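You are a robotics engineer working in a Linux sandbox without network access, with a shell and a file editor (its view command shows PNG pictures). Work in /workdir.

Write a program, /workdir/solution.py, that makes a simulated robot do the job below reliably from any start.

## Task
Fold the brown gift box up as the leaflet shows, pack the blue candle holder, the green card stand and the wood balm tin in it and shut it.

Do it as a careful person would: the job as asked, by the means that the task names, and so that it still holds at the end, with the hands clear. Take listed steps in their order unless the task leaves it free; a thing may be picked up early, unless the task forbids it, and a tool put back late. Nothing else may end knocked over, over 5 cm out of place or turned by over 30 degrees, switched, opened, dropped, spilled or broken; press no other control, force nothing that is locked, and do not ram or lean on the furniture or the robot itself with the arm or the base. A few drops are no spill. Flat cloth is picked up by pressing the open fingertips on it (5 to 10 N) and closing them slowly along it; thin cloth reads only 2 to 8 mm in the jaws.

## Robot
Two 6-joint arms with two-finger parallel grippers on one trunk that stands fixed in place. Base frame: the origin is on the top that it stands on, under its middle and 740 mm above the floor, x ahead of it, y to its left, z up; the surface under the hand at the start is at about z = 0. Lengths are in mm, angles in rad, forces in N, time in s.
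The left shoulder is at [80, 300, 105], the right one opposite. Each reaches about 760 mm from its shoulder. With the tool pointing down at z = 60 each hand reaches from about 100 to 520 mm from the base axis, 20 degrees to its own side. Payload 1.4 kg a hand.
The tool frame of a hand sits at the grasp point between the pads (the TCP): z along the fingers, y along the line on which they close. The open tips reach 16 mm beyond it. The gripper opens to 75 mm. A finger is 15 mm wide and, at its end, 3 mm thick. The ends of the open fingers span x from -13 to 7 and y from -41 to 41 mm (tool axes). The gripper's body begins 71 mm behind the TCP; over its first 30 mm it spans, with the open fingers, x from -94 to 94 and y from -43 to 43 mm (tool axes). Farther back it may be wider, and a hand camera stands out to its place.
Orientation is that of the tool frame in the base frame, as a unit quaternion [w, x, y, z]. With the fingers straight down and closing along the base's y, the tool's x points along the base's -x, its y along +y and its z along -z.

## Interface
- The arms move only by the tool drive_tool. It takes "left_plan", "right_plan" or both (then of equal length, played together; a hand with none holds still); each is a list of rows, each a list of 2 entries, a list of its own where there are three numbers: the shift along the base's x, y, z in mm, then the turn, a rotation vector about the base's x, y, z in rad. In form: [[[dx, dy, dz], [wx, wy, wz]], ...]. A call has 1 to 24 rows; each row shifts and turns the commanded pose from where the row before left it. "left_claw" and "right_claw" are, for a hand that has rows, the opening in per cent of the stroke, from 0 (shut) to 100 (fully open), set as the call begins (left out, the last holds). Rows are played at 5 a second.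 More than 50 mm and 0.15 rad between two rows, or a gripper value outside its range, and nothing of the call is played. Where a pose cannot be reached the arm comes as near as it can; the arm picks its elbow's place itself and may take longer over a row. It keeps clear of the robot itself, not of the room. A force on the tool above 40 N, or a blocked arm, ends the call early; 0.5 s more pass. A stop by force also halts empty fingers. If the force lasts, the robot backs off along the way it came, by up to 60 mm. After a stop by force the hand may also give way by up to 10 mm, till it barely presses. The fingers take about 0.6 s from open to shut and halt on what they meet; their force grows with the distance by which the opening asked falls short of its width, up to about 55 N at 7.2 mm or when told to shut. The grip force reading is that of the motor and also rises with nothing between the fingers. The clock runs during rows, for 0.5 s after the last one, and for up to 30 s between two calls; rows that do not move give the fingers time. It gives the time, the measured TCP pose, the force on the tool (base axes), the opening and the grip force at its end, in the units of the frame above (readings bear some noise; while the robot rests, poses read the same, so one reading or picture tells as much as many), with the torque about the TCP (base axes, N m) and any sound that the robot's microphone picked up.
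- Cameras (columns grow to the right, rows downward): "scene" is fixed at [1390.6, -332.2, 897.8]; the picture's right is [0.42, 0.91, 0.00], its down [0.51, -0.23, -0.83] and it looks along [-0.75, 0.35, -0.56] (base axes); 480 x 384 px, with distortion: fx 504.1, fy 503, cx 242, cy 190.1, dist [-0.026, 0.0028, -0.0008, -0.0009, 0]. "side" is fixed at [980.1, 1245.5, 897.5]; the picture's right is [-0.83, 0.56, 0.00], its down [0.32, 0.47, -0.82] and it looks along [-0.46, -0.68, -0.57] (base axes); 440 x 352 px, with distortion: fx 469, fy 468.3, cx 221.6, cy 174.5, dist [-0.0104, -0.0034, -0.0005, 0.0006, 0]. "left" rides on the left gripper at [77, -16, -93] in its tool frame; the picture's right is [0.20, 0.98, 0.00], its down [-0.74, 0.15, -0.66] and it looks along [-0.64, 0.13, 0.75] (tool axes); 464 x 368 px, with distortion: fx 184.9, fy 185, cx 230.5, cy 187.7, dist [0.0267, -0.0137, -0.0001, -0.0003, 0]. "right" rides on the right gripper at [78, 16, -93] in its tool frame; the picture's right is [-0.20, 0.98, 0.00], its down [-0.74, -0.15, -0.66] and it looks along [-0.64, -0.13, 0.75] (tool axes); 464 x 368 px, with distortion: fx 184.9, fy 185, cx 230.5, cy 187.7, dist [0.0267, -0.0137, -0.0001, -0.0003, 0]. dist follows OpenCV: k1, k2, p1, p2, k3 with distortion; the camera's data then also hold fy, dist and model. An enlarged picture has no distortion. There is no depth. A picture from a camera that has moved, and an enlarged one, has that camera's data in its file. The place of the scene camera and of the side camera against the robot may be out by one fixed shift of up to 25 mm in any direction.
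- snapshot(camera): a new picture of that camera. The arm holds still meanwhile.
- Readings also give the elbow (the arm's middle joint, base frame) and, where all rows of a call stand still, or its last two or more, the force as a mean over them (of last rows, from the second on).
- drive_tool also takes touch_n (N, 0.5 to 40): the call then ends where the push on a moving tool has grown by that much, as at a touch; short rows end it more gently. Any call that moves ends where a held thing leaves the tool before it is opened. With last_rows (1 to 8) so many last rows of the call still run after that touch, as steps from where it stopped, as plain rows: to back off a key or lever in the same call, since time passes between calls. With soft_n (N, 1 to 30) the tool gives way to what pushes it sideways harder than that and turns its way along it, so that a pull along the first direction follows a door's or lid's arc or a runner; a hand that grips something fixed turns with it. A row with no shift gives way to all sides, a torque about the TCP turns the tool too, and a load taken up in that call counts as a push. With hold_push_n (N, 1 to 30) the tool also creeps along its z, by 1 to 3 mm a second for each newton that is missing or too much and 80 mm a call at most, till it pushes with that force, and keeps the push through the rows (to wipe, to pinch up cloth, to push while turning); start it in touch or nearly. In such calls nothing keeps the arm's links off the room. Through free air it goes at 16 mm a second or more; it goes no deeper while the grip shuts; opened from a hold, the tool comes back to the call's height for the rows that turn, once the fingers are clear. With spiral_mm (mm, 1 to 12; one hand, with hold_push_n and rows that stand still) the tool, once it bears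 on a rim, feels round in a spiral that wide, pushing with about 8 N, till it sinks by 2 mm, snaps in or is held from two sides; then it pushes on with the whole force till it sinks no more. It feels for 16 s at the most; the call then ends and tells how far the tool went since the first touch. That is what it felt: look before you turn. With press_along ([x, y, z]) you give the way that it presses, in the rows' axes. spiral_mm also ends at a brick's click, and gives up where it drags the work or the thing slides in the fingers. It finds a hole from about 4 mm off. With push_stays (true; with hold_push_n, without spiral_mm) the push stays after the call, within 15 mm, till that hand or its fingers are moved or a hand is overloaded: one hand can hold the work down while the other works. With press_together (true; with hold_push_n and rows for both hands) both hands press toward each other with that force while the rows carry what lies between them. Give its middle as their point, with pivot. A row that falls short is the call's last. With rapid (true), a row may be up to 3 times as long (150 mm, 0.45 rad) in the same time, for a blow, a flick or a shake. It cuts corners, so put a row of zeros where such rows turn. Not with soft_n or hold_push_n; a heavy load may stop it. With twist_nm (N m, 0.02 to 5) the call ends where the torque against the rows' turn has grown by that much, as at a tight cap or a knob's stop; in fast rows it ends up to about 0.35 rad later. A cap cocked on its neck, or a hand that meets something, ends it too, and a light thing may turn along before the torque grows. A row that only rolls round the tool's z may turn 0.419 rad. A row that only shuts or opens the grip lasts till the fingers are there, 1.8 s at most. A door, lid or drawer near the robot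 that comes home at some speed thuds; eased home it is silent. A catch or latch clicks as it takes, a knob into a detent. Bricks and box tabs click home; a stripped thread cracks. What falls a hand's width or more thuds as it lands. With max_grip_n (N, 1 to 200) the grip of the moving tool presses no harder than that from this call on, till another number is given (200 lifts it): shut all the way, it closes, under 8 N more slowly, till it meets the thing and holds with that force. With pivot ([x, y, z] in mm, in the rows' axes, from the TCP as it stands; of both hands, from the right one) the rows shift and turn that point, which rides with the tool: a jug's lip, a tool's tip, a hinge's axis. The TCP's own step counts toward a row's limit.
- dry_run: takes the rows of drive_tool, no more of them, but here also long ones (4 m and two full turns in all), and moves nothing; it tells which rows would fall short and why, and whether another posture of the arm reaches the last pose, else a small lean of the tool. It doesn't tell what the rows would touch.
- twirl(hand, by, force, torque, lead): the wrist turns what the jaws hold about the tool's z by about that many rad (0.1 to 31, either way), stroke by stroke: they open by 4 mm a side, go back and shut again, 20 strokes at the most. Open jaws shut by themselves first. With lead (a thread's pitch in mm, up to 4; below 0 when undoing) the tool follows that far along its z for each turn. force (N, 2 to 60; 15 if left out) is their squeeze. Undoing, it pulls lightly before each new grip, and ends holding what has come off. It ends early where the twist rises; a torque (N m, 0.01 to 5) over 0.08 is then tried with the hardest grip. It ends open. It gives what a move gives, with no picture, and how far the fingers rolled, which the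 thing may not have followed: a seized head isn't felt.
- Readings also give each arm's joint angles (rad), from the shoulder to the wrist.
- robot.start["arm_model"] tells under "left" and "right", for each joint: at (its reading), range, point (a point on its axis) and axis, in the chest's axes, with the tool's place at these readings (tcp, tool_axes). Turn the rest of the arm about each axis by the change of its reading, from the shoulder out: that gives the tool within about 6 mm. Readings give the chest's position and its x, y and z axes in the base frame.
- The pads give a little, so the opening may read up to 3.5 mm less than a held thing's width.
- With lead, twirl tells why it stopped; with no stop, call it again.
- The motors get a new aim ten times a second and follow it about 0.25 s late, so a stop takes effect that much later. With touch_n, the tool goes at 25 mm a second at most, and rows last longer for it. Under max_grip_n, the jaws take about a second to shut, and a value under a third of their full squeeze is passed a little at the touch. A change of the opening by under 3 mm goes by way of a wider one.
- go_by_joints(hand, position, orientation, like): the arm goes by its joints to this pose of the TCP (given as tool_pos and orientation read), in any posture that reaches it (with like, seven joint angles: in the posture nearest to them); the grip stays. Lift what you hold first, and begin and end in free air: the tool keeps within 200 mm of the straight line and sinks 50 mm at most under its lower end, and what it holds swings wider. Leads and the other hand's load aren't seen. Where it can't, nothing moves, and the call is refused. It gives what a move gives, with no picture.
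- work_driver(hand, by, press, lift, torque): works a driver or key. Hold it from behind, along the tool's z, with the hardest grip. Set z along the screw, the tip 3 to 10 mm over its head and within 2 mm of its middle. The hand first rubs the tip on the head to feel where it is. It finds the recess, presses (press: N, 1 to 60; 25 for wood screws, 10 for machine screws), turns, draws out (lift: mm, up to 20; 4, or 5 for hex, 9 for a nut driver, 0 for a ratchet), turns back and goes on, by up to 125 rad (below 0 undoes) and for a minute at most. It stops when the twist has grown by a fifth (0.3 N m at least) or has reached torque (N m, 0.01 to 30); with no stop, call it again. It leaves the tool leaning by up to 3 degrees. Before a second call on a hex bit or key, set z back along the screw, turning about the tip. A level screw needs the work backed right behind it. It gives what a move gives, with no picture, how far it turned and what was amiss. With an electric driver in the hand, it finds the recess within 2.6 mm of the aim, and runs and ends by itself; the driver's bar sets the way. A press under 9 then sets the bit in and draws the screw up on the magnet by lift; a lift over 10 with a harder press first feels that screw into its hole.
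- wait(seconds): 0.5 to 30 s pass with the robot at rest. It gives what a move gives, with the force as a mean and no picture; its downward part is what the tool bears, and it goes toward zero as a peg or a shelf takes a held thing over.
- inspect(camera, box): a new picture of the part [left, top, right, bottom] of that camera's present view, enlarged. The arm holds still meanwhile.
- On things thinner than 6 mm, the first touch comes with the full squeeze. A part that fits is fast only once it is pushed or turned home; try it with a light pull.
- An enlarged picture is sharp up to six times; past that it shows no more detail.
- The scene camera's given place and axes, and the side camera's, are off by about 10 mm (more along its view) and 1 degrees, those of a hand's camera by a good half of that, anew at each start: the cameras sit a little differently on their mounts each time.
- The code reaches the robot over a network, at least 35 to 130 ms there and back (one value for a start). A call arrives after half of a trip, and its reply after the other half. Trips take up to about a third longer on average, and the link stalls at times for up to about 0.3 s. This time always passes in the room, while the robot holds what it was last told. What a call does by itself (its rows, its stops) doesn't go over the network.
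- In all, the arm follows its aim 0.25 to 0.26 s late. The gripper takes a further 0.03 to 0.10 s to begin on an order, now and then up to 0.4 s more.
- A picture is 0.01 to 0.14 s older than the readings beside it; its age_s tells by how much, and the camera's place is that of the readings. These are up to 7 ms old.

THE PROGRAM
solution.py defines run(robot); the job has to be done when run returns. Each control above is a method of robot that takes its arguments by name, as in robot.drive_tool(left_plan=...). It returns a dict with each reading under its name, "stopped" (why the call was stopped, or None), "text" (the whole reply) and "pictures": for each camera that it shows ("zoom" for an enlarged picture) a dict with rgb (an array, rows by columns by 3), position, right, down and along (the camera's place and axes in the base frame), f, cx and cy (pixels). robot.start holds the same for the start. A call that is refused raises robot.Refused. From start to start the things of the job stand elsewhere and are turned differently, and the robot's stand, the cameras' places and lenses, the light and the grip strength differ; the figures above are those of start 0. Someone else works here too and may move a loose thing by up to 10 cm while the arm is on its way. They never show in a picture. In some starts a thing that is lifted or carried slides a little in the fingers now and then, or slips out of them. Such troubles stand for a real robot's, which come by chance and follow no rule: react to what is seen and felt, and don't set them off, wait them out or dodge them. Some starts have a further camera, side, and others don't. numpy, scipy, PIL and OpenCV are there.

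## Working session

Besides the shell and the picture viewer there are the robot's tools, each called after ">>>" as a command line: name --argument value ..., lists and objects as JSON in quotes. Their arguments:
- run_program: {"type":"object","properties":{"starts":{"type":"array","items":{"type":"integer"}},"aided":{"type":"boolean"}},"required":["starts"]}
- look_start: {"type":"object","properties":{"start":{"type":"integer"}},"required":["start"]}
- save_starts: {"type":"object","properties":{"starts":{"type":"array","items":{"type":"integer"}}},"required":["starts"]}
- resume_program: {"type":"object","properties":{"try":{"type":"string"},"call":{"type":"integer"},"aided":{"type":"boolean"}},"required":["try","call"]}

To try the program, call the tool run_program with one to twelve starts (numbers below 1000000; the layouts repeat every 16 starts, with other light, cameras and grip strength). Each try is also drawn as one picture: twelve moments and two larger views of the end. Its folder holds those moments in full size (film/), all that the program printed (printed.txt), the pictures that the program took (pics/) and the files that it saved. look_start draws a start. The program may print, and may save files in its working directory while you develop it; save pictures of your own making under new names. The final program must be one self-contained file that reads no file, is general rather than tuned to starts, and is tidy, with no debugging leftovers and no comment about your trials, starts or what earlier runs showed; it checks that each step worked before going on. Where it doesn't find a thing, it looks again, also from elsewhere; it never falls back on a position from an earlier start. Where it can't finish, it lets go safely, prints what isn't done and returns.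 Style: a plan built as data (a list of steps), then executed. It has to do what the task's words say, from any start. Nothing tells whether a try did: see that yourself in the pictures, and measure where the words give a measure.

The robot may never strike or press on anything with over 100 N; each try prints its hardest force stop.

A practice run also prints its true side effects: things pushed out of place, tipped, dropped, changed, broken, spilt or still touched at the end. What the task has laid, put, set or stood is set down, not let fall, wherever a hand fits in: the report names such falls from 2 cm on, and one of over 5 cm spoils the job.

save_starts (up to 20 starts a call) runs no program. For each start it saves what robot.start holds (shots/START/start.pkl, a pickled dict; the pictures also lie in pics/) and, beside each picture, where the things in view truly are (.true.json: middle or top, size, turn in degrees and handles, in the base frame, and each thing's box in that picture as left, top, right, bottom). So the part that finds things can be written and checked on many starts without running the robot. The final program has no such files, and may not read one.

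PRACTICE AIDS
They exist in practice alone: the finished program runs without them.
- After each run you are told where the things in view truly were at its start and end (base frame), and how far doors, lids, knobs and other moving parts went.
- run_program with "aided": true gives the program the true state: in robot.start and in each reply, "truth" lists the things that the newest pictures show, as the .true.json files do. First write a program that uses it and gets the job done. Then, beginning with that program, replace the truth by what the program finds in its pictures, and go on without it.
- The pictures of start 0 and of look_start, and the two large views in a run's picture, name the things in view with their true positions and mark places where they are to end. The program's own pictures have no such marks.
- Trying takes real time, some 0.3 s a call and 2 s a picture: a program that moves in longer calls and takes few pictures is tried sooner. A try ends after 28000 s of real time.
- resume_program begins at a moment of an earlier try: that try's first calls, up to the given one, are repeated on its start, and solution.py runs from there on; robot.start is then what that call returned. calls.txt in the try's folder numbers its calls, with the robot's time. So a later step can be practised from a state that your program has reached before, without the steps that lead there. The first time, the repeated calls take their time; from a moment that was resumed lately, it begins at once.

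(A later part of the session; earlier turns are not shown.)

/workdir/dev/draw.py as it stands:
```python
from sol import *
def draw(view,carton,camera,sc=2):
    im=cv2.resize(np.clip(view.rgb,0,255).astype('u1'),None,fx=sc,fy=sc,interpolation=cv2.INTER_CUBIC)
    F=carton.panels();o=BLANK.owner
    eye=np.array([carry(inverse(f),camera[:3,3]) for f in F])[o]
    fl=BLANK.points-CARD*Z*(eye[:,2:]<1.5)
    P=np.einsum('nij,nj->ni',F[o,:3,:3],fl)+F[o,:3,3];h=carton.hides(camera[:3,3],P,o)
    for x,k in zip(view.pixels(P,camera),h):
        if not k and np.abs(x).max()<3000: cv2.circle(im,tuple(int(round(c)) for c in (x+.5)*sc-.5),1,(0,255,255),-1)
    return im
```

```bash
cd /workdir; ls; ls runs | tail -8
```

```text
an1.py
an2.py
an3.py
cal
dev
fit005.pkl
o
pics
rect.py
runs
shots
show_truth.py
solution.py
src
start0
048_start5
049_start5
050_start5
051_start5
052_start5
053_start5
054_start5
055_start5
```

```bash
cd /workdir; cat src/10_base.py src/20_carton.py
```

```text
"""Folds the gift box, packs the candle holder, the card stand and the balm tin, and shuts it.

Lengths are in mm, forces in N, fold angles in degrees and joint angles in rad.
Poses are 4 x 4 matrices.
"""
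import cv2
import numpy as np
from scipy.optimize import least_squares
from scipy.spatial.transform import Rotation

X, Y, Z = np.eye(3)
LEFT, RIGHT = "left", "right"


class Trouble(Exception):
    """A step did not work."""


# ---------------------------------------------------------------- geometry

def sin(degrees):
    return np.sin(np.radians(degrees))


def cos(degrees):
    return np.cos(np.radians(degrees))


def stages(start, end, step):
    """Values from just after start up to end, at most a step apart."""
    return np.linspace(start, end, int(abs(end - start) / step) + 2)[1:]


def unit(vector):
    vector = np.asarray(vector, float)
    return vector / (np.linalg.norm(vector, axis=-1, keepdims=True) + 1e-12)


def cross(a, b):
    a, b = np.asarray(a), np.asarray(b)
    return a[..., [1, 2, 0]] * b[..., [2, 0, 1]] - a[..., [2, 0, 1]] * b[..., [1, 2, 0]]


def pose(position=(0, 0, 0), axes=np.eye(3)):
    result = np.eye(4)
    result[:3, :3], result[:3, 3] = axes, position
    return result


def shift(x=0, y=0, z=0):
    return pose((x, y, z))


def turn(axis, degrees, point=(0, 0, 0)):
    """The rotation about a line through a point."""
    x, y, z = axis
    skew = np.array([[0, -z, y], [z, 0, -x], [-y, x, 0]])
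    angle = np.radians(degrees)
    axes = np.eye(3) + np.sin(angle) * skew + (1 - np.cos(angle)) * skew @ skew
    return pose(point - axes @ point, axes)


def twist(six):
    return pose(six[:3], Rotation.from_rotvec(six[3:]).as_matrix())


def untwist(frame):
    return np.r_[frame[:3, 3], Rotation.from_matrix(frame[:3, :3]).as_rotvec()]


def inverse(frame):
    return pose(-frame[:3, :3].T @ frame[:3, 3], frame[:3, :3].T)


def carry(frame, points):
    return np.asarray(points, float) @ frame[:3, :3].T + frame[:3, 3]


def difference(start, end):
    """Shift and rotation vector, in the outer axes, that lead from one pose to another."""
    return untwist(pose(end[:3, 3] - start[:3, 3], end[:3, :3] @ start[:3, :3].T))


def advance(frame, six):
    return pose(frame[:3, 3] + six[:3], twist(six)[:3, :3] @ frame[:3, :3])


def squared_up(columns):
    return Rotation.from_matrix(np.array(columns, float).T).as_matrix()


def on_table(x, y, heading):
    return shift(x, y) @ turn(Z, heading)


DOWN = turn(Y, 180)


# ---------------------------------------------------------------- arms

JOINTS = [0, 1, 3, 4, 5, 6]
STIFFNESS = np.array([200, 200, 200, 16, 14, 12])  # N m per rad
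MOST_TORQUE = np.array([8, 10, 8, 2.5, 2.0, 0.6])  # N m that a working hand adds
WRIST_PLAY = 0.0042  # rad to either side
WRIST_ROOM = 0.06  # rad kept off the end of the wrist's pitch
TIP = 16  # from the TCP to the fingertips
OPEN = 75
# Spread of what the readings hide: joint offsets, the arm's mount and the camera's mount.
ERROR_SPREAD = np.r_[0.008, 0.012, 0.008, [0.035] * 3, [4] * 3, [0.011] * 3, [4] * 3, [0.007] * 3]


class Arm:
    """Kinematics of one arm, with the errors that its readings do not show."""

    def __init__(self, start, side):
        model, chest = start["arm_model"][side], np.array(start["chest position"])
        self.side = side
        self.home = np.array(model["at"])[JOINTS]
        self.limits = np.array(model["range"])[JOINTS]
        self.points = np.array(model["point"])[JOINTS] + chest
        self.axes = unit(np.array(model["axis"])[JOINTS])
        self.tool = pose(np.array(model["tcp"]) + chest, squared_up(model["tool_axes"]))
        self.errors = np.zeros(len(ERROR_SPREAD))
        self.take(start)
        self.aim = self.joints
        self.mount = inverse(self.forward(self.joints)) @ View(start["pictures"][side]).frame

    def take(self, reply):
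        w, *xyz = reply[self.side + "_orientation"]
        tool = pose(reply[self.side + "_tool_pos"], Rotation.from_quat([*xyz, w]).as_matrix())
        self.joints = self.solve(tool, np.array(reply[self.side + "_joint angles"])[JOINTS])
        self.opening = reply[self.side + "_opening"]
        self.force = np.array(reply[self.side + "_contact_force"])

    def chain(self, joints):
        """The tool's pose, and a point on and the direction of each joint's axis."""
        frame, points, axes = np.eye(4), [], []
        for point, axis, angle in zip(self.points, self.axes, np.degrees(joints - self.home)):
            points.append(carry(frame, point))
            axes.append(frame[:3, :3] @ axis)
            frame = frame @ turn(axis, angle, point)
        return frame @ self.tool, np.array(points), np.array(axes)

    def forward(self, joints):
        return self.chain(joints)[0]

    def solve(self, target, joints):
        for _ in range(60):
            tool, points, axes = self.chain(joints)
            miss = difference(tool, target) * [1, 1, 1, 200, 200, 200]
            if np.linalg.norm(miss) < 0.03:
                break
            slope = np.hstack([cross(axes, tool[:3, 3] - points), 200 * axes])
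            step = np.linalg.solve(slope @ slope.T + 20 * np.eye(6), slope @ miss)
            joints = joints + step * min(1, 0.4 / np.abs(step).max())
        return joints

    def room(self, target):
        """By how many degrees the joints stay off their ends with the tool at a pose."""
        joints = self.solve(inverse(self.stand) @ target, self.home)
        miss = np.linalg.norm(difference(self.stand @ self.forward(joints), target)[:3])
        joints = joints - self.errors[:6]
        return np.degrees(np.minimum(joints - self.limits[:, 0], self.limits[:, 1] - joints).min()) - 20 * miss

    def hidden(self, joints):
        """How far the links stand from what the motors read: offsets, and play taken up by weight."""
        tool, points, axes = self.chain(joints)
        weight_at = 0.37 * points[5] + 0.63 * carry(tool, (-44, 0, -90))
        levers = (cross(weight_at - points[3:5], -Z) * axes[3:5]).sum(1)
        return self.errors[:6] + np.r_[0, 0, 0, WRIST_PLAY * np.tanh(levers / 5), 0]

    @property
    def stand(self):
        return pose(self.points[0]) @ twist(self.errors[6:12]) @ pose(-self.points[0])

    def true_tool(self, joints=None):
        joints = self.joints if joints is None else joints
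        return self.stand @ self.forward(joints + self.hidden(joints))

    def true_camera(self, joints):
        return self.true_tool(joints) @ self.mount @ twist(self.errors[12:])

    def order(self, target, near, force=(0, 0, 0)):
        """The motor angles at which the tool truly stands at a pose while its tips exert a force.

        Where the wrist does not bend that far, the tool leans about its tips.
        """
        target, joints = inverse(self.stand) @ target, near
        for _ in range(8):
            joints = self.solve(target, joints)
            tool, points, axes = self.chain(joints)
            excess = joints[3] + max(0, -self.errors[3]) + WRIST_ROOM - self.limits[3, 1]
            if excess < 0.003:
                break
            target = turn(axes[3], -np.degrees(0.8 * excess), carry(target, TIP * Z)) @ target
        torques = cross(axes, carry(tool, TIP * Z) - points) @ np.asarray(force) / 1000
        motors = joints - self.hidden(joints)
        low, high = self.limits.T + [[0.01], [-0.01]]
        if np.linalg.norm(difference(tool, target)[:3]) > 8 or np.abs(motors - np.clip(motors, low, high)).max() > 0.15:
            raise Trouble(f"the {self.side} hand does not reach there")
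        return np.clip(motors + torques / STIFFNESS, low, high)


# ---------------------------------------------------------------- the carton

CARD = 3.0  # thickness


def both_halves(half):
    return half + [(u, -v) for u, v in reversed(half)]


def list_panels():
    """name: (parent, point on the crease, direction away from it, outline) on the flat blank.

    The origin is the middle of the floor; x leads to the front wall and y to the side marked +.
    """
    panels = {
        "floor": (None, (0, 0), (1, 0), both_halves([(81.5, 86.5), (-81.5, 86.5)])),
        "front": ("floor", (81.5, 0), (1, 0), both_halves([(130.7, 88.2), (81.5, 88.2)])),
        "top": ("front", (130.7, 0), (1, 0), both_halves([(137.4, 84), (130.7, 84)])),
        "inner": ("top", (137.4, 0), (1, 0),
                  both_halves([(184, 30), (187, 32), (187, 64), (184, 66), (184, 81.3), (137.4, 84)])),
        "back": ("floor", (-81.5, 0), (-1, 0), both_halves([(-81.5, 86.6), (-131, 86.6)])),
        "lid": ("back", (-131, 0), (-1, 0), both_halves([(-131, 82.3), (-282.5, 82.3)])),
        "flap": ("lid", (-282.5, 0), (-1, 0), both_halves([(-282.5, 77), (-322.8, 65.5)])),
    }
    paired = {
        "side": ("floor", (0, 86.5), (0, 1), [(78.4, 86.5), (78.4, 135.8), (-78.4, 135.8), (-78.4, 86.5)]),
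        "front ear": ("side", (78.4, 86.5), (1, 0),
                      [(78.4, 90), (137.7, 90), (137.7, 124), (118, 133.7), (78.4, 133.7)]),
        "back ear": ("side", (-78.4, 86.5), (-1, 0),
                     [(-78.4, 133.7), (-114.5, 133.7), (-134, 123.7), (-134, 90), (-78.4, 90)]),
        "wing": ("lid", (-206, 82.3), (0, 1),
                 [(-137, 82.3), (-138.6, 90.5), (-144, 99), (-153, 107), (-165.5, 115.5), (-181.4, 123),
                  (-260, 123), (-275.5, 82.3)]),
    }
    for mark, sign in (("+", 1), ("-", -1)):
        for name, (parent, (u, v), (du, dv), outline) in paired.items():
            panels[name + mark] = (parent + mark if parent in paired else parent, (u, sign * v),
                                   (du, sign * dv), [(a, sign * b) for a, b in outline][::sign])
    return panels


PANELS = list_panels()
NAMES = list(PANELS)
SLOTS = [[(72.6, v - 18.5), (72.6, v + 18.5), (77.3, v + 18.5), (77.3, v - 18.5)] for v in (48, -48)]


class Blank:
    """The flat blank: which panel lies where, and points along its cut edges."""

    def __init__(self):
        self.map = np.full((1400, 1400), -1, np.int16)
        outlines = [(i, panel[3]) for i, panel in enumerate(PANELS.values())]
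        for index, outline in outlines + [(-1, slot) for slot in SLOTS]:
            cv2.fillPoly(self.map, [np.round(2 * np.array(outline) + 700).astype(np.int32)], index)
        samples = []
        for index, outline in outlines + [(0, slot) for slot in SLOTS]:
            for a, b in zip(np.array(outline, float), np.roll(outline, -1, 0)):
                count = int(np.linalg.norm(b - a) / 4)
                samples += [(index, *(a + (b - a) * (k + 0.5) / count), CARD, *unit(b - a), 0) for k in range(count)]
        samples = np.array(samples)
        samples = samples[self.panel_at(samples[:, 1:4] + cross(samples[:, 4:], Z)) < 0]
        self.owner, self.points, self.along = samples[:, 0].astype(int), samples[:, 1:4], samples[:, 4:]
        self.outward = cross(self.along, Z)

    def panel_at(self, points):
        cells = np.clip(np.round(2 * points[..., :2] + 700), 0, 1399).astype(int)
        return self.map[cells[..., 1], cells[..., 0]]


BLANK = Blank()


class Carton:
    """Where the carton lies and how far each crease is folded."""

    def __init__(self, place, folds=None):
        self.place = np.array(place, float)
        self.folds = dict(folds or dict.fromkeys(PANELS, 0.0))

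    @property
    def frame(self):
        return on_table(*self.place)

    def panel(self, name, angle=None):
        """Takes points of the flat blank to where this panel has them."""
        parent, point, outward, _ = PANELS[name]
        if parent is None:
            return self.frame
        angle = self.folds[name] if angle is None else angle
        return self.panel(parent) @ turn(cross([*outward, 0], Z), angle, np.array([*point, CARD / 2]))

    def crease(self, name, angle=None):
        """A panel's own frame: origin on its crease, x out along it, z off its inner face."""
        _, point, (du, dv), _ = PANELS[name]
        return self.panel(name, angle) @ shift(*point, CARD / 2) @ turn(Z, np.degrees(np.arctan2(dv, du)))

    def panels(self):
        return np.array([self.panel(name) for name in PANELS])

    def hides(self, eye, points, owner):
        """Which of the points another panel than their own hides from the eye."""
        hidden = np.zeros(len(points), bool)
        for index, frame in enumerate(self.panels()):
            start, ends = carry(inverse(frame), eye), carry(inverse(frame), points)
            for face in (0, CARD):
                part = (start[2] - face) / (start[2] - ends[:, 2] + 1e-9)
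                met = BLANK.panel_at(start + part[:, None] * (ends - start)) == index
                hidden |= met & (part > 0) & (part < 0.995) & (owner != index)
        return hidden
```

```bash
cd /workdir; cat src/40_move.py src/60_fold.py
```

```text
# ---------------------------------------------------------------- moving

class Hands:
    """Moves the two arms to true poses."""

    def __init__(self, robot):
        self.robot = robot
        self.arms = {side: Arm(robot.start, side) for side in (LEFT, RIGHT)}
        self.goals = {side: arm.true_tool() for side, arm in self.arms.items()}

    def take(self, reply):
        for arm in self.arms.values():
            arm.take(reply)
        return reply

    def wait(self, seconds=0.5):
        return self.take(self.robot.wait(seconds=seconds))

    def play(self, paths, claws=None, **options):
        """Plays lists of motor angles, a row each; tells whether all were played."""
        count = max(len(path) for path in paths.values())
        for first in range(0, count, 24):
            call = dict(options)
            for side, path in paths.items():
                arm = self.arms[side]
                part = [arm.aim] + (path + [path[-1]] * count)[first:min(first + 24, count)]
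                tools = [arm.forward(joints) for joints in part]
                call[side + "_plan"] = [difference(a, b).reshape(2, 3).tolist() for a, b in zip(tools, tools[1:])]
                if claws and claws.get(side) is not None:
                    call[side + "_claw"] = min(100.0, claws[side] / 0.75)
                arm.aim = part[-1]
            reply = self.take(self.robot.drive_tool(**call))
            if reply["stopped"] or "out of reach" in reply["text"]:
                for side in self.arms if reply["stopped"] else paths:
                    self.arms[side].aim = self.arms[side].joints
                    self.goals[side] = self.arms[side].true_tool()
                return False
        return True

    def rows(self, side, start, end, pace):
        """Motor angles from one posture to another, in rows of at most so many mm."""
        arm, count = self.arms[side], 1
        while True:
            path = [start + (end - start) * i / count for i in range(count + 1)]
            tools = [arm.forward(joints) for joints in path]
            steps = np.array([difference(a, b) for a, b in zip(tools, tools[1:])]).reshape(-1, 2, 3)
            excess = (np.linalg.norm(steps, axis=2) / [pace, 0.145]).max()
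            if excess <= 1:
                return path[1:]
            count = int(count * excess) + 1

    def route(self, side, targets, force=(0, 0, 0), pace=35, strain=0):
        """Rows along straight lines through poses, each alone or paired with the force to exert there."""
        arm, path = self.arms[side], [self.arms[side].aim]
        for target in targets:
            target, push = target if isinstance(target, tuple) else (target, force)
            step = difference(self.goals[side], target)
            count = int(max(np.linalg.norm(step[:3]) / (0.9 * pace), np.linalg.norm(step[3:]) / 0.13)) + 1
            for i in range(1, count + 1):
                joints = arm.order(advance(self.goals[side], step * i / count), path[-1], push) + strain
                path += self.rows(side, path[-1], joints, pace)
            self.goals[side] = target
        return path[1:]

    def move(self, side, *targets, claw=None, force=(0, 0, 0), pace=35, **options):
        return self.play({side: self.route(side, targets, force, pace)}, {side: claw}, **options)

    def settle(self, *sides):
        """Nudges the joints of free hands over the last bit, on which their friction has stopped them."""
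        arms = {side: self.arms[side] for side in sides}
        self.play({side: [2 * arm.aim - arm.joints] * 3 + [arm.aim] for side, arm in arms.items()})

    def swing(self, side, target, claw=None):
        """Goes to a pose by the joints."""
        arm = self.arms[side]
        self.goals[side] = target
        return self.play({side: self.rows(side, arm.aim, arm.order(target, arm.home), 45)}, {side: claw})

    def claw(self, side, opening, **options):
        return self.play({side: [self.arms[side].aim] * 2}, {side: opening}, **options)


# ---------------------------------------------------------------- folding

def tips(crease, angle, out, off=0, roll=90, pitch=0):
    """The tool in line with a panel folded by an angle, its tips so far out from the crease."""
    return (crease @ turn(Y, 90 - angle) @ shift(off, 0, out) @ turn(X, pitch) @ turn(Z, roll)
            @ shift(z=TIP) @ DOWN)


def depth(name):
    """How far a panel reaches out from its crease."""
    _, point, outward, outline = PANELS[name]
    return ((np.array(outline) - point) @ outward).max()


class Folder:
    def pick(self, side, choices, poses):
        """The first choice whose poses the arm reaches with ease, or else the best one."""
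        return max(choices, key=lambda choice: min(10, *map(self.hands.arms[side].room, poses(*choice))))

    def raise_flap(self, name, alongs, lean=55, inside=5):
        """Pinches a flat flap between its crease and its edge, and leans it up."""
        hands, rest, down = self.hands, self.carton.folds[name], (0, 0, -18)
        span = depth(name) * cos(rest) + inside

        def at(angle, opening, out=0):
            return tips(crease @ shift(-inside, along, CARD / 2), 90 + angle, out, opening / 2, roll)

        crease = self.carton.crease(name, 0)
        along, roll = self.pick(LEFT, [(a, r) for a in alongs for r in (90, -90)], lambda a, r: [
            tips(crease @ shift(y=a), angle, 0, span / 2, r) for angle in (87, 90 + lean)])
        hands.swing(LEFT, at(-2.5, span + 7, 62), claw=span + 7)
        hands.move(LEFT, at(-2.5, span + 7, 5), pace=20)
        hands.settle(LEFT)
        self.note("hover")
        hands.move(LEFT, at(-2.5, span + 7), force=down, pace=4)
        hands.move(LEFT, *[at(-2.5, span - 1)] * 3, force=down, claw=0, max_grip_n=18)
        self.note("grip")
        hands.move(LEFT, *[at(angle, span - 2) for angle in stages(0, lean, 5)], force=down)
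        self.note("lean")
        back = 0.57 * (rest + lean - 12) - rest
        hands.move(LEFT, *[at(angle, span - 2) for angle in stages(lean, back, 7)], force=down)
        hands.move(LEFT, at(back, span, 3), claw=span + 14, max_grip_n=200)
        hands.move(LEFT, at(back, span, 25), at(0, span, 62))

    def seize_flap(self, name, alongs):
        """Takes a raised flap between the jaws and stands it upright; tells how it is held."""
        hands, crease, rest = self.hands, self.carton.crease(name, 0), self.carton.folds[name]
        angle, pitch, along, roll = self.pick(
            LEFT, [(t, p, a, r) for t in np.maximum(rest, (45, 52, 60)) for p in (0, 10, -10, 20, -20)
                   for a in alongs for r in (90, -90)],
            lambda t, p, a, r: [tips(crease @ shift(y=a), k, 35, 5, r, p) for k in (t, 145)])
        crease = crease @ shift(y=along)
        edge = crease @ shift(depth(name) * cos(rest), 0, depth(name) * sin(rest) - CARD / 2)
        bite = min(22, (edge[2, 3] - 4 - 8 * abs(sin(pitch))) / sin(angle))
        opening = min(50, 10 + (bite * sin(angle - rest) + 8) / cos(angle - rest))
        under = tips(edge, angle, -bite, -opening / 2, roll, pitch)
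        away = pose(crease[:3, :3] @ [cos(rest), 0, sin(rest)] * (bite + 12))
        hands.swing(LEFT, shift(z=30) @ away @ under, claw=opening)
        hands.move(LEFT, away @ under, under, pace=12)
        self.note("in")
        hands.move(LEFT, tips(edge, angle, -bite, -CARD / 2, roll, pitch), claw=0, max_grip_n=40)
        hands.wait()
        tool = inverse(crease) @ hands.arms[LEFT].true_tool()
        moved = tool[:3, 1] @ tool[:3, 3] / tool[0, 1]
        self.carton.place[:2] += moved * crease[:2, 0]
        crease = crease @ shift(moved)
        tip = carry(tool, TIP * Z) - moved * X
        out = np.hypot(tip[0], tip[2])
        self.note(f"seized {angle} p{pitch} a{along} r{roll} moved {moved:.0f} out {out:.0f}")
        hands.move(LEFT, *[tips(crease, t, out, 0, roll, pitch) for t in stages(angle, 90, 7)], force=(0, 0, -2))
        out += max(0, hands.arms[LEFT].force[2] - 6) / 3.5
        hands.move(LEFT, tips(crease, 90, out, 0, roll, pitch))
        return along, out, roll, pitch

    def overbend(self, name, hold, goal=150, back=80):
        along, out, roll, pitch = hold
        hands, crease = self.hands, self.carton.crease(name, 0) @ shift(y=along)
        hands.move(LEFT, *[tips(crease, t, out, 0, roll, pitch) for t in stages(90, goal, 7)], force=(0, 0, -5))
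        self.note("over")
        hands.move(LEFT, *[tips(crease, t, out, 0, roll, pitch) for t in stages(goal, back, 7)], force=(0, 0, -2))
        hands.claw(LEFT, 26, max_grip_n=200)
        hands.move(LEFT, tips(crease, back, 62, 0, roll, pitch))

    def slide(self, side, *places):
        """Slides the carton, which this hand holds, along the table."""
        grasp = inverse(self.carton.frame) @ self.hands.goals[side]
        for place in places:
            change = place - self.carton.place
            parts = stages(0, 1, 1 / (1e-6 + np.abs(change / [12, 12, 4]).max()))
            self.hands.move(side, *[on_table(*self.carton.place + part * change) @ grasp for part in parts])
            self.carton.place = np.array(place, float)

    def prong(self, u, v, z, tilt=52, opening=40, roll=90):
        """The right tool as it comes from the front, its lower fingertip at a place on the carton."""
        return (self.carton.frame @ shift(u, v, z) @ turn(Y, tilt) @ shift(-opening / 2 - 3, 0, TIP)
                @ turn(Z, roll) @ DOWN)

    def press_side(self, name):
        """Presses a side far over with the fingertips, so that it springs back to upright."""
        hands, crease = self.hands, self.carton.crease(name, 0) @ shift(y=-25 * PANELS[name][2][1])

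        def on(angle, roll):
            return tips(crease @ turn(Y, -angle) @ shift(43, 0, -CARD / 2) @ turn(Y, angle), 90, 0, 3, roll)

        def push(angle):
            return crease[:3, :3] @ [-np.interp(angle, (60, 110, 160), (0, 3, 5)), 0,
                                     -np.interp(angle, (90, 130, 140, 160), (0, 4, 10, 22))]

        roll, = self.pick(LEFT, [(90,), (-90,)], lambda r: [on(60, r), on(160, r)])
        hands.swing(LEFT, shift(z=40) @ on(45, roll), claw=0)
        hands.move(LEFT, on(45, roll))
        hands.move(LEFT, *[(on(angle, roll), push(angle)) for angle in [*stages(60, 130, 8), *stages(130, 160, 4)]])
        self.note("pressed")
        hands.move(LEFT, *[(on(angle, roll), push(angle) / 2) for angle in stages(160, 75, 8)])
        hands.move(LEFT, shift(z=30) @ on(70, roll))

    def turn_ear(self, name, goal=155):
        """Takes an ear by its upper edge and turns it in about its crease."""
        hands, carton, side = self.hands, self.carton, PANELS[name][0]
        end, sign = PANELS[name][2][0], PANELS[side][2][1]

        def at(angle, lean, flip, up=0, off=0):
            ear = carton.panel(side, lean) @ turn(-end * Y, angle, np.array([78.4 * end, 0, CARD / 2]))
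            return ear @ pose([end * (78.4 + (34 if flip < 0 else 46)), sign * (86.5 + 28 + TIP + up), CARD / 2 - off],
                              squared_up([flip * end * X, flip * end * sign * Z, -sign * Y]))

        lean = (carton.folds[side] + 90) / 2
        rest, flip = self.pick(LEFT, [(max(a, carton.folds[name]), f) for a in (0, 10, 20, 30) for f in (-1, 1)],
                               lambda a, f: [at(k, 90, f) for k in (a, 90, goal)])
        gap = depth(name) * sin(rest - carton.folds[name])
        hands.swing(LEFT, at(rest, lean, flip, 38, gap / 2), claw=28 + gap)
        hands.move(LEFT, at(rest, lean, flip, 0, gap / 2), pace=15)
        hands.move(LEFT, *[at(rest, 91, flip)] * 2, claw=0, max_grip_n=200)
        self.note(f"has {name} {flip}")
        hands.move(LEFT, *[at(angle, 91, flip) for angle in stages(rest, goal, 7)])
        self.note("turned")
        hands.move(LEFT, *[at(angle, 91, flip) for angle in stages(goal, 90, 7)])
        hands.claw(LEFT, 24)
        hands.move(LEFT, at(90, 91, flip, 45))

    def move_carton(self, *places):
        """Takes the carton by a wall and slides it along the table."""
        hands = self.hands
        hands.swing(LEFT, self.wall_grip(places, 66), claw=34)
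        grip = hands.goals[LEFT] @ shift(z=42)
        hands.move(LEFT, grip, pace=15)
        hands.claw(LEFT, 0, max_grip_n=200)
        hands.wait()
        self.slide(LEFT, *places)
        hands.claw(LEFT, 30)
        hands.move(LEFT, hands.goals[LEFT] @ shift(z=-45))

    def wall_grip(self, places, out):
        def at(name, along, roll, place=self.carton.place):
            return tips(Carton(place).crease(name) @ shift(y=along), 90, out, -3.3 * (name == "front"), roll)

        choices = [(n, a, r) for n in ("side+", "front", "side-") for a in (0, 35, -35) for r in (90, -90)]
        return at(*self.pick(LEFT, choices, lambda *c: [at(*c, place) for place in (self.carton.place, *places)]))
```

```bash
cd /workdir; cat dev/aid.py dev/fr.py dev/exp.py dev/spy.py o; echo ------; cat solution.py; tail -1 runs/055_start5/calls.txt
```

```text
from exp import *
class Aid(Folder):
    def __init__(s,robot,src=None):
        s.E=Exp(robot);s.g=s.E.g;H=s.hands=s.E.H;s.aims=[]
        if src and os.path.exists(f'/workdir/runs/{src}/aims.pkl'):
            t,a=[e for e in pickle.load(open(f'/workdir/runs/{src}/aims.pkl','rb')) if e[0]<s.g.last['t']-.4][-1]
            for h in a: H.arms[h].aim,H.goals[h]=a[h]
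            for e in pickle.load(open(f'/workdir/runs/{src}/log.pkl','rb'))[1:]:
                if e[2].get('t',0)<s.g.last['t']-.4: old=e[4]
            s.g.folds={**old,**s.g.folds}
        play=H.play
        def logged(*a,**k):
            r=play(*a,**k);s.aims.append((s.g.last['t'],{h:(H.arms[h].aim,H.goals[h]) for h in H.arms}));pickle.dump(s.aims,open('aims.pkl','wb'));return r
        H.play=logged;s.look()
    def look(s,*a,**k):
        s.g.snapshot(camera=LEFT);s.g.log.pop();s.carton=s.E.truth()
    def note(s,tag,h=LEFT,cam=None,names=None):
        s.g.tag=tag;s.g.snapshot(camera=cam or h);F=s.carton.frame;A=s.hands.arms[h];g=s.g
        tip=lambda T:carry(inverse(F)@T,16*Z);i=lambda v:' '.join('%.0f'%x for x in v)
        ch={k:v for k,v in sorted(g.folds.items()) if abs(v-s.__dict__.setdefault('shown',{}).get(k,0))>1.5};s.shown.update(ch)
        g.p(f"{tag} t{g.last['t']:.0f} {h[0]} lag {i(tip(A.true_tool())-tip(s.hands.goals[h]))} F {i(F[:3,:3].T@A.force)} o{A.opening:.0f} | {i(g.place)} t{g.tilt}",' '.join(f"{k.replace('front ear','fe').replace('back ear','be')}={v:.0f}" for k,v in ch.items()))
    def zoom(s,p=(0,0,20),w=330,cams=('scene','side')):
        for c in cams: s.g.zoom(c,carry(s.carton.frame,p),w,s.g.tag)

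def guarded(f):
    def run(robot):
        try: f(robot)
        except Exception:
            import traceback;Spy.me.p(traceback.format_exc()[-700:])
        Spy.me.save()
    return run
from aid import *
def hem(f,t,i):
    k=Carton((0,0,0));k.folds.update(front=f,top=t,inner=i);return k.crease('inner')
def kit(robot,src):
    J=Aid(robot,src);H=J.hands;P=J.prong
    def N(t,h=RIGHT): J.note(t,h,RIGHT)
    def L(u,z,l=20,v=0,w=0): return tips(J.carton.frame@shift(u,v,z),90+l,0,w/2)
    def R(u,z,tilt): return P(u,-35,z,tilt,0,-90)
    def U(f,t,i,tilt=55,s=28):
        u,_,z=carry(hem(f,t,i),(s,0,-1.5));return R(u+3*cos(tilt),z-3*sin(tilt),tilt)
    def push(d,F): return J.carton.frame[:3,:3]@[-F*sin(d),0,F*cos(d)]
    return J,H,R,N,L,U,push
from sol import *
from spy import Spy
from draw import draw
import pickle,os,glob
def key(start): return '/workdir/cal/%d_%d.pkl'%tuple(np.round(np.array(start['pictures']['scene']['position'][:2])))
def make_cal(d):
    log=pickle.load(open(d+'/log.pkl','rb'));A={h:Arm(log[0][1],h) for h in(LEFT,RIGHT)};V=[]
    for h,r,last,place,f in log[1:]: A[h].take(last);V.append(HandView(r['pictures'][h],A[h]))
    c=Carton(place);c=calibrate(list(A.values()),[Match(v,c,camera=(12,.04)) for v in V],c)
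    pickle.dump(({h:vars(a) for h,a in A.items()},c.frame@inverse(on_table(*place))),open(key(log[0][1]),'wb'))
def held(arm,p,out,side,roll):
    b=arm.points[0]; az=np.degrees(np.arctan2(p[1]-b[1],p[0]-b[0]))
    return shift(*p)@turn(Z,az)@turn(Y,-out)@turn(X,side)@turn(Z,roll)@DOWN
class Exp:
    def __init__(s,robot):
        g=s.g=Spy(robot); r=robot.snapshot(camera='scene'); g.note(r); A,s.G=pickle.load(open(key(r),'rb'))
        H=s.H=Hands.__new__(Hands); H.robot=g; H.arms={}
        for h in A: H.arms[h]=Arm.__new__(Arm); vars(H.arms[h]).update(A[h])
        H.wait()
        for a in H.arms.values(): a.aim=a.joints
        H.goals={h:a.true_tool() for h,a in H.arms.items()}
    def truth(s):
        F=s.G@on_table(*s.g.place); c=Carton([F[0,3],F[1,3],np.degrees(np.arctan2(F[1,0],F[0,0]))]); c.folds.update(s.g.folds); return c
    def st(s,tag,h,F=None,snap=False,names=None):
        if snap: s.g.tag=tag; s.g.snapshot(camera=h if snap is True else snap)
        T=s.H.arms[h].true_tool(); e=difference(s.H.goals[h],T)[:3]
        s.g.st(f'{tag} lag{(e if F is None else F[:3,:3].T@e).round()}',h,names)
if __name__=='__main__':
    os.makedirs('/workdir/cal',exist_ok=True)
    for d in glob.glob('/workdir/runs/017*'): make_cal(d)
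def arms(n=5):
    st=pickle.load(open(f'/workdir/shots/{n}/start.pkl','rb'));return {h:Arm(st,h) for h in(LEFT,RIGHT)}
"""development wrapper: logs calls, keeps pictures"""
import pickle,numpy as np,time
SH={'right side':'side+','left side':'side-','front wall':'front','wall top':'top','inner wall':'inner','back wall':'back','lid':'lid','lid flap':'flap','right front ear':'front ear+','left front ear':'front ear-','right back ear':'back ear+','left back ear':'back ear-','right lid wing':'wing+','left lid wing':'wing-'}
np.set_printoptions(precision=1,suppress=True,linewidth=220)
class Spy:
    def __init__(s,robot):
        Spy.me=s; s.r=robot; s.start=robot.start; s.Refused=robot.Refused; s.log=[('start',robot.start)]; s.f=open('out.txt','w'); s.tag=''; s.nbad=0; s.maxbad=5; s.last=robot.start
        s.folds={}; s.place=None; s.tilt=0; s.things={}; s.note(robot.start); s.t0=time.time()
    def p(s,*a): print(*a,file=s.f,flush=True)
    def note(s,r):
        s.fresh=set()
        for t in r.get('truth') or []:
            s.things[t['name']]=t
            if 'moves' in t and t['name'][15:] in SH: s.folds[SH[t['name'][15:]]]=t['now']; s.fresh.add(SH[t['name'][15:]])
            if t['name']=='brown gift box': s.place=np.array([*t['centre'][:2],t['yaw']-90]); s.tilt=t['tilt']; s.z=t['centre'][2]
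    def __getattr__(s,n):
        def f(**k):
            r=getattr(s.r,n)(**k); s.note(r)
            if r.get('pictures'): s.log.append((s.tag,r,s.last,None if s.place is None else s.place.copy(),dict(s.folds)))
            if 't' in r: s.last=r
            bad=[l[:150] for l in r['text'].split('\n') if ('out of reach' in l or 'stopped' in l or 'sound' in l or 'heard' in l or 'click' in l) and 'as was asked' not in l]
            if bad:
                s.p('  !!',r.get('t'),[b.replace('out of reach, approached as far as the arm can','').replace('(the readings are from after the stop); the commanded pose is now the','') for b in bad]); s.nbad+=1
                if s.nbad>s.maxbad: s.save(); raise SystemError('too many')
            return r
        return f
    def st(s,tag,h=None,names=None):
        r=s.last; o=f"{tag} t={r['t']}"
        for k in ([h] if h else ['left','right']): o+=' '+k[0].upper()+' F %.0f %.0f %.0f'%tuple(r[k+'_contact_force'])+' o%.1f'%r[k+'_opening']
        s.p(o,'|',s.place,s.tilt,' '.join(f"{k.replace('front ear','fe').replace('back ear','be')}={v:.0f}"+('' if k in s.fresh else '?') for k,v in sorted(s.folds.items()) if (abs(v)>1.5 if names is None else k in names)))
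    def zoom(s,cam,pt,w,tag=''):
        if not hasattr(s,'cams') or callable(s.cams): s.cams={}
        if cam not in s.cams:
            try: s.cams[cam]=s.r.snapshot(camera=cam)['pictures'][cam]
            except s.Refused: return
        c=s.cams[cam]
        d=np.array(pt)-c['position'];z=d@c['along'];x=c['cx']+c['f']*(d@c['right'])/z;y=c['cy']+c['f']*(d@c['down'])/z
        H,W=c['rgb'].shape[:2]; a=min(w*c['f']/z/2,W/2-1);b=a*H/W
        x=np.clip(x,a,W-a);y=np.clip(y,b,H-b); s.tag=tag
        return s.inspect(camera=cam,box=[int(round(v)) for v in(x-a,y-b,x+a,y+b)])
    def save(s): pickle.dump(s.log,open('log.pkl','wb')); s.p('real',round(time.time()-s.t0))
#!/bin/bash
cd /workdir; n=$(ls -d runs/* | tail -1 | cut -c6-8); for d in runs/${n}_*; do echo "== $d"; cat $d/out.txt; tail -5 $d/printed.txt; done; [ $# -gt 0 ] && python3 dev/mont.py - "$@"; true
------
import sys; sys.path.insert(0,'/workdir/dev')
from fr import *
@guarded
def run(robot):
    J,H,R,N0,L,U,push=kit(robot,'054_start5')
    def N(t,h=LEFT): J.g.tag=t;J.note(t);J.g.log.pop();J.carton=J.E.truth()
    st=H.settle
    def settle(s):
        A=H.arms[s];e=A.aim-A.joints;st(s);J.g.p((e*1000).round(),((A.aim-A.joints)*1000).round())
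    H.settle=settle
    for w,al in(('wing+',(-14,)),('wing-',(14,))):
        for i in range(3):
            J.raise_flap(w,al,52);N('raised')
            if J.carton.folds[w]>43: break
473 492.4 s snapshot
```

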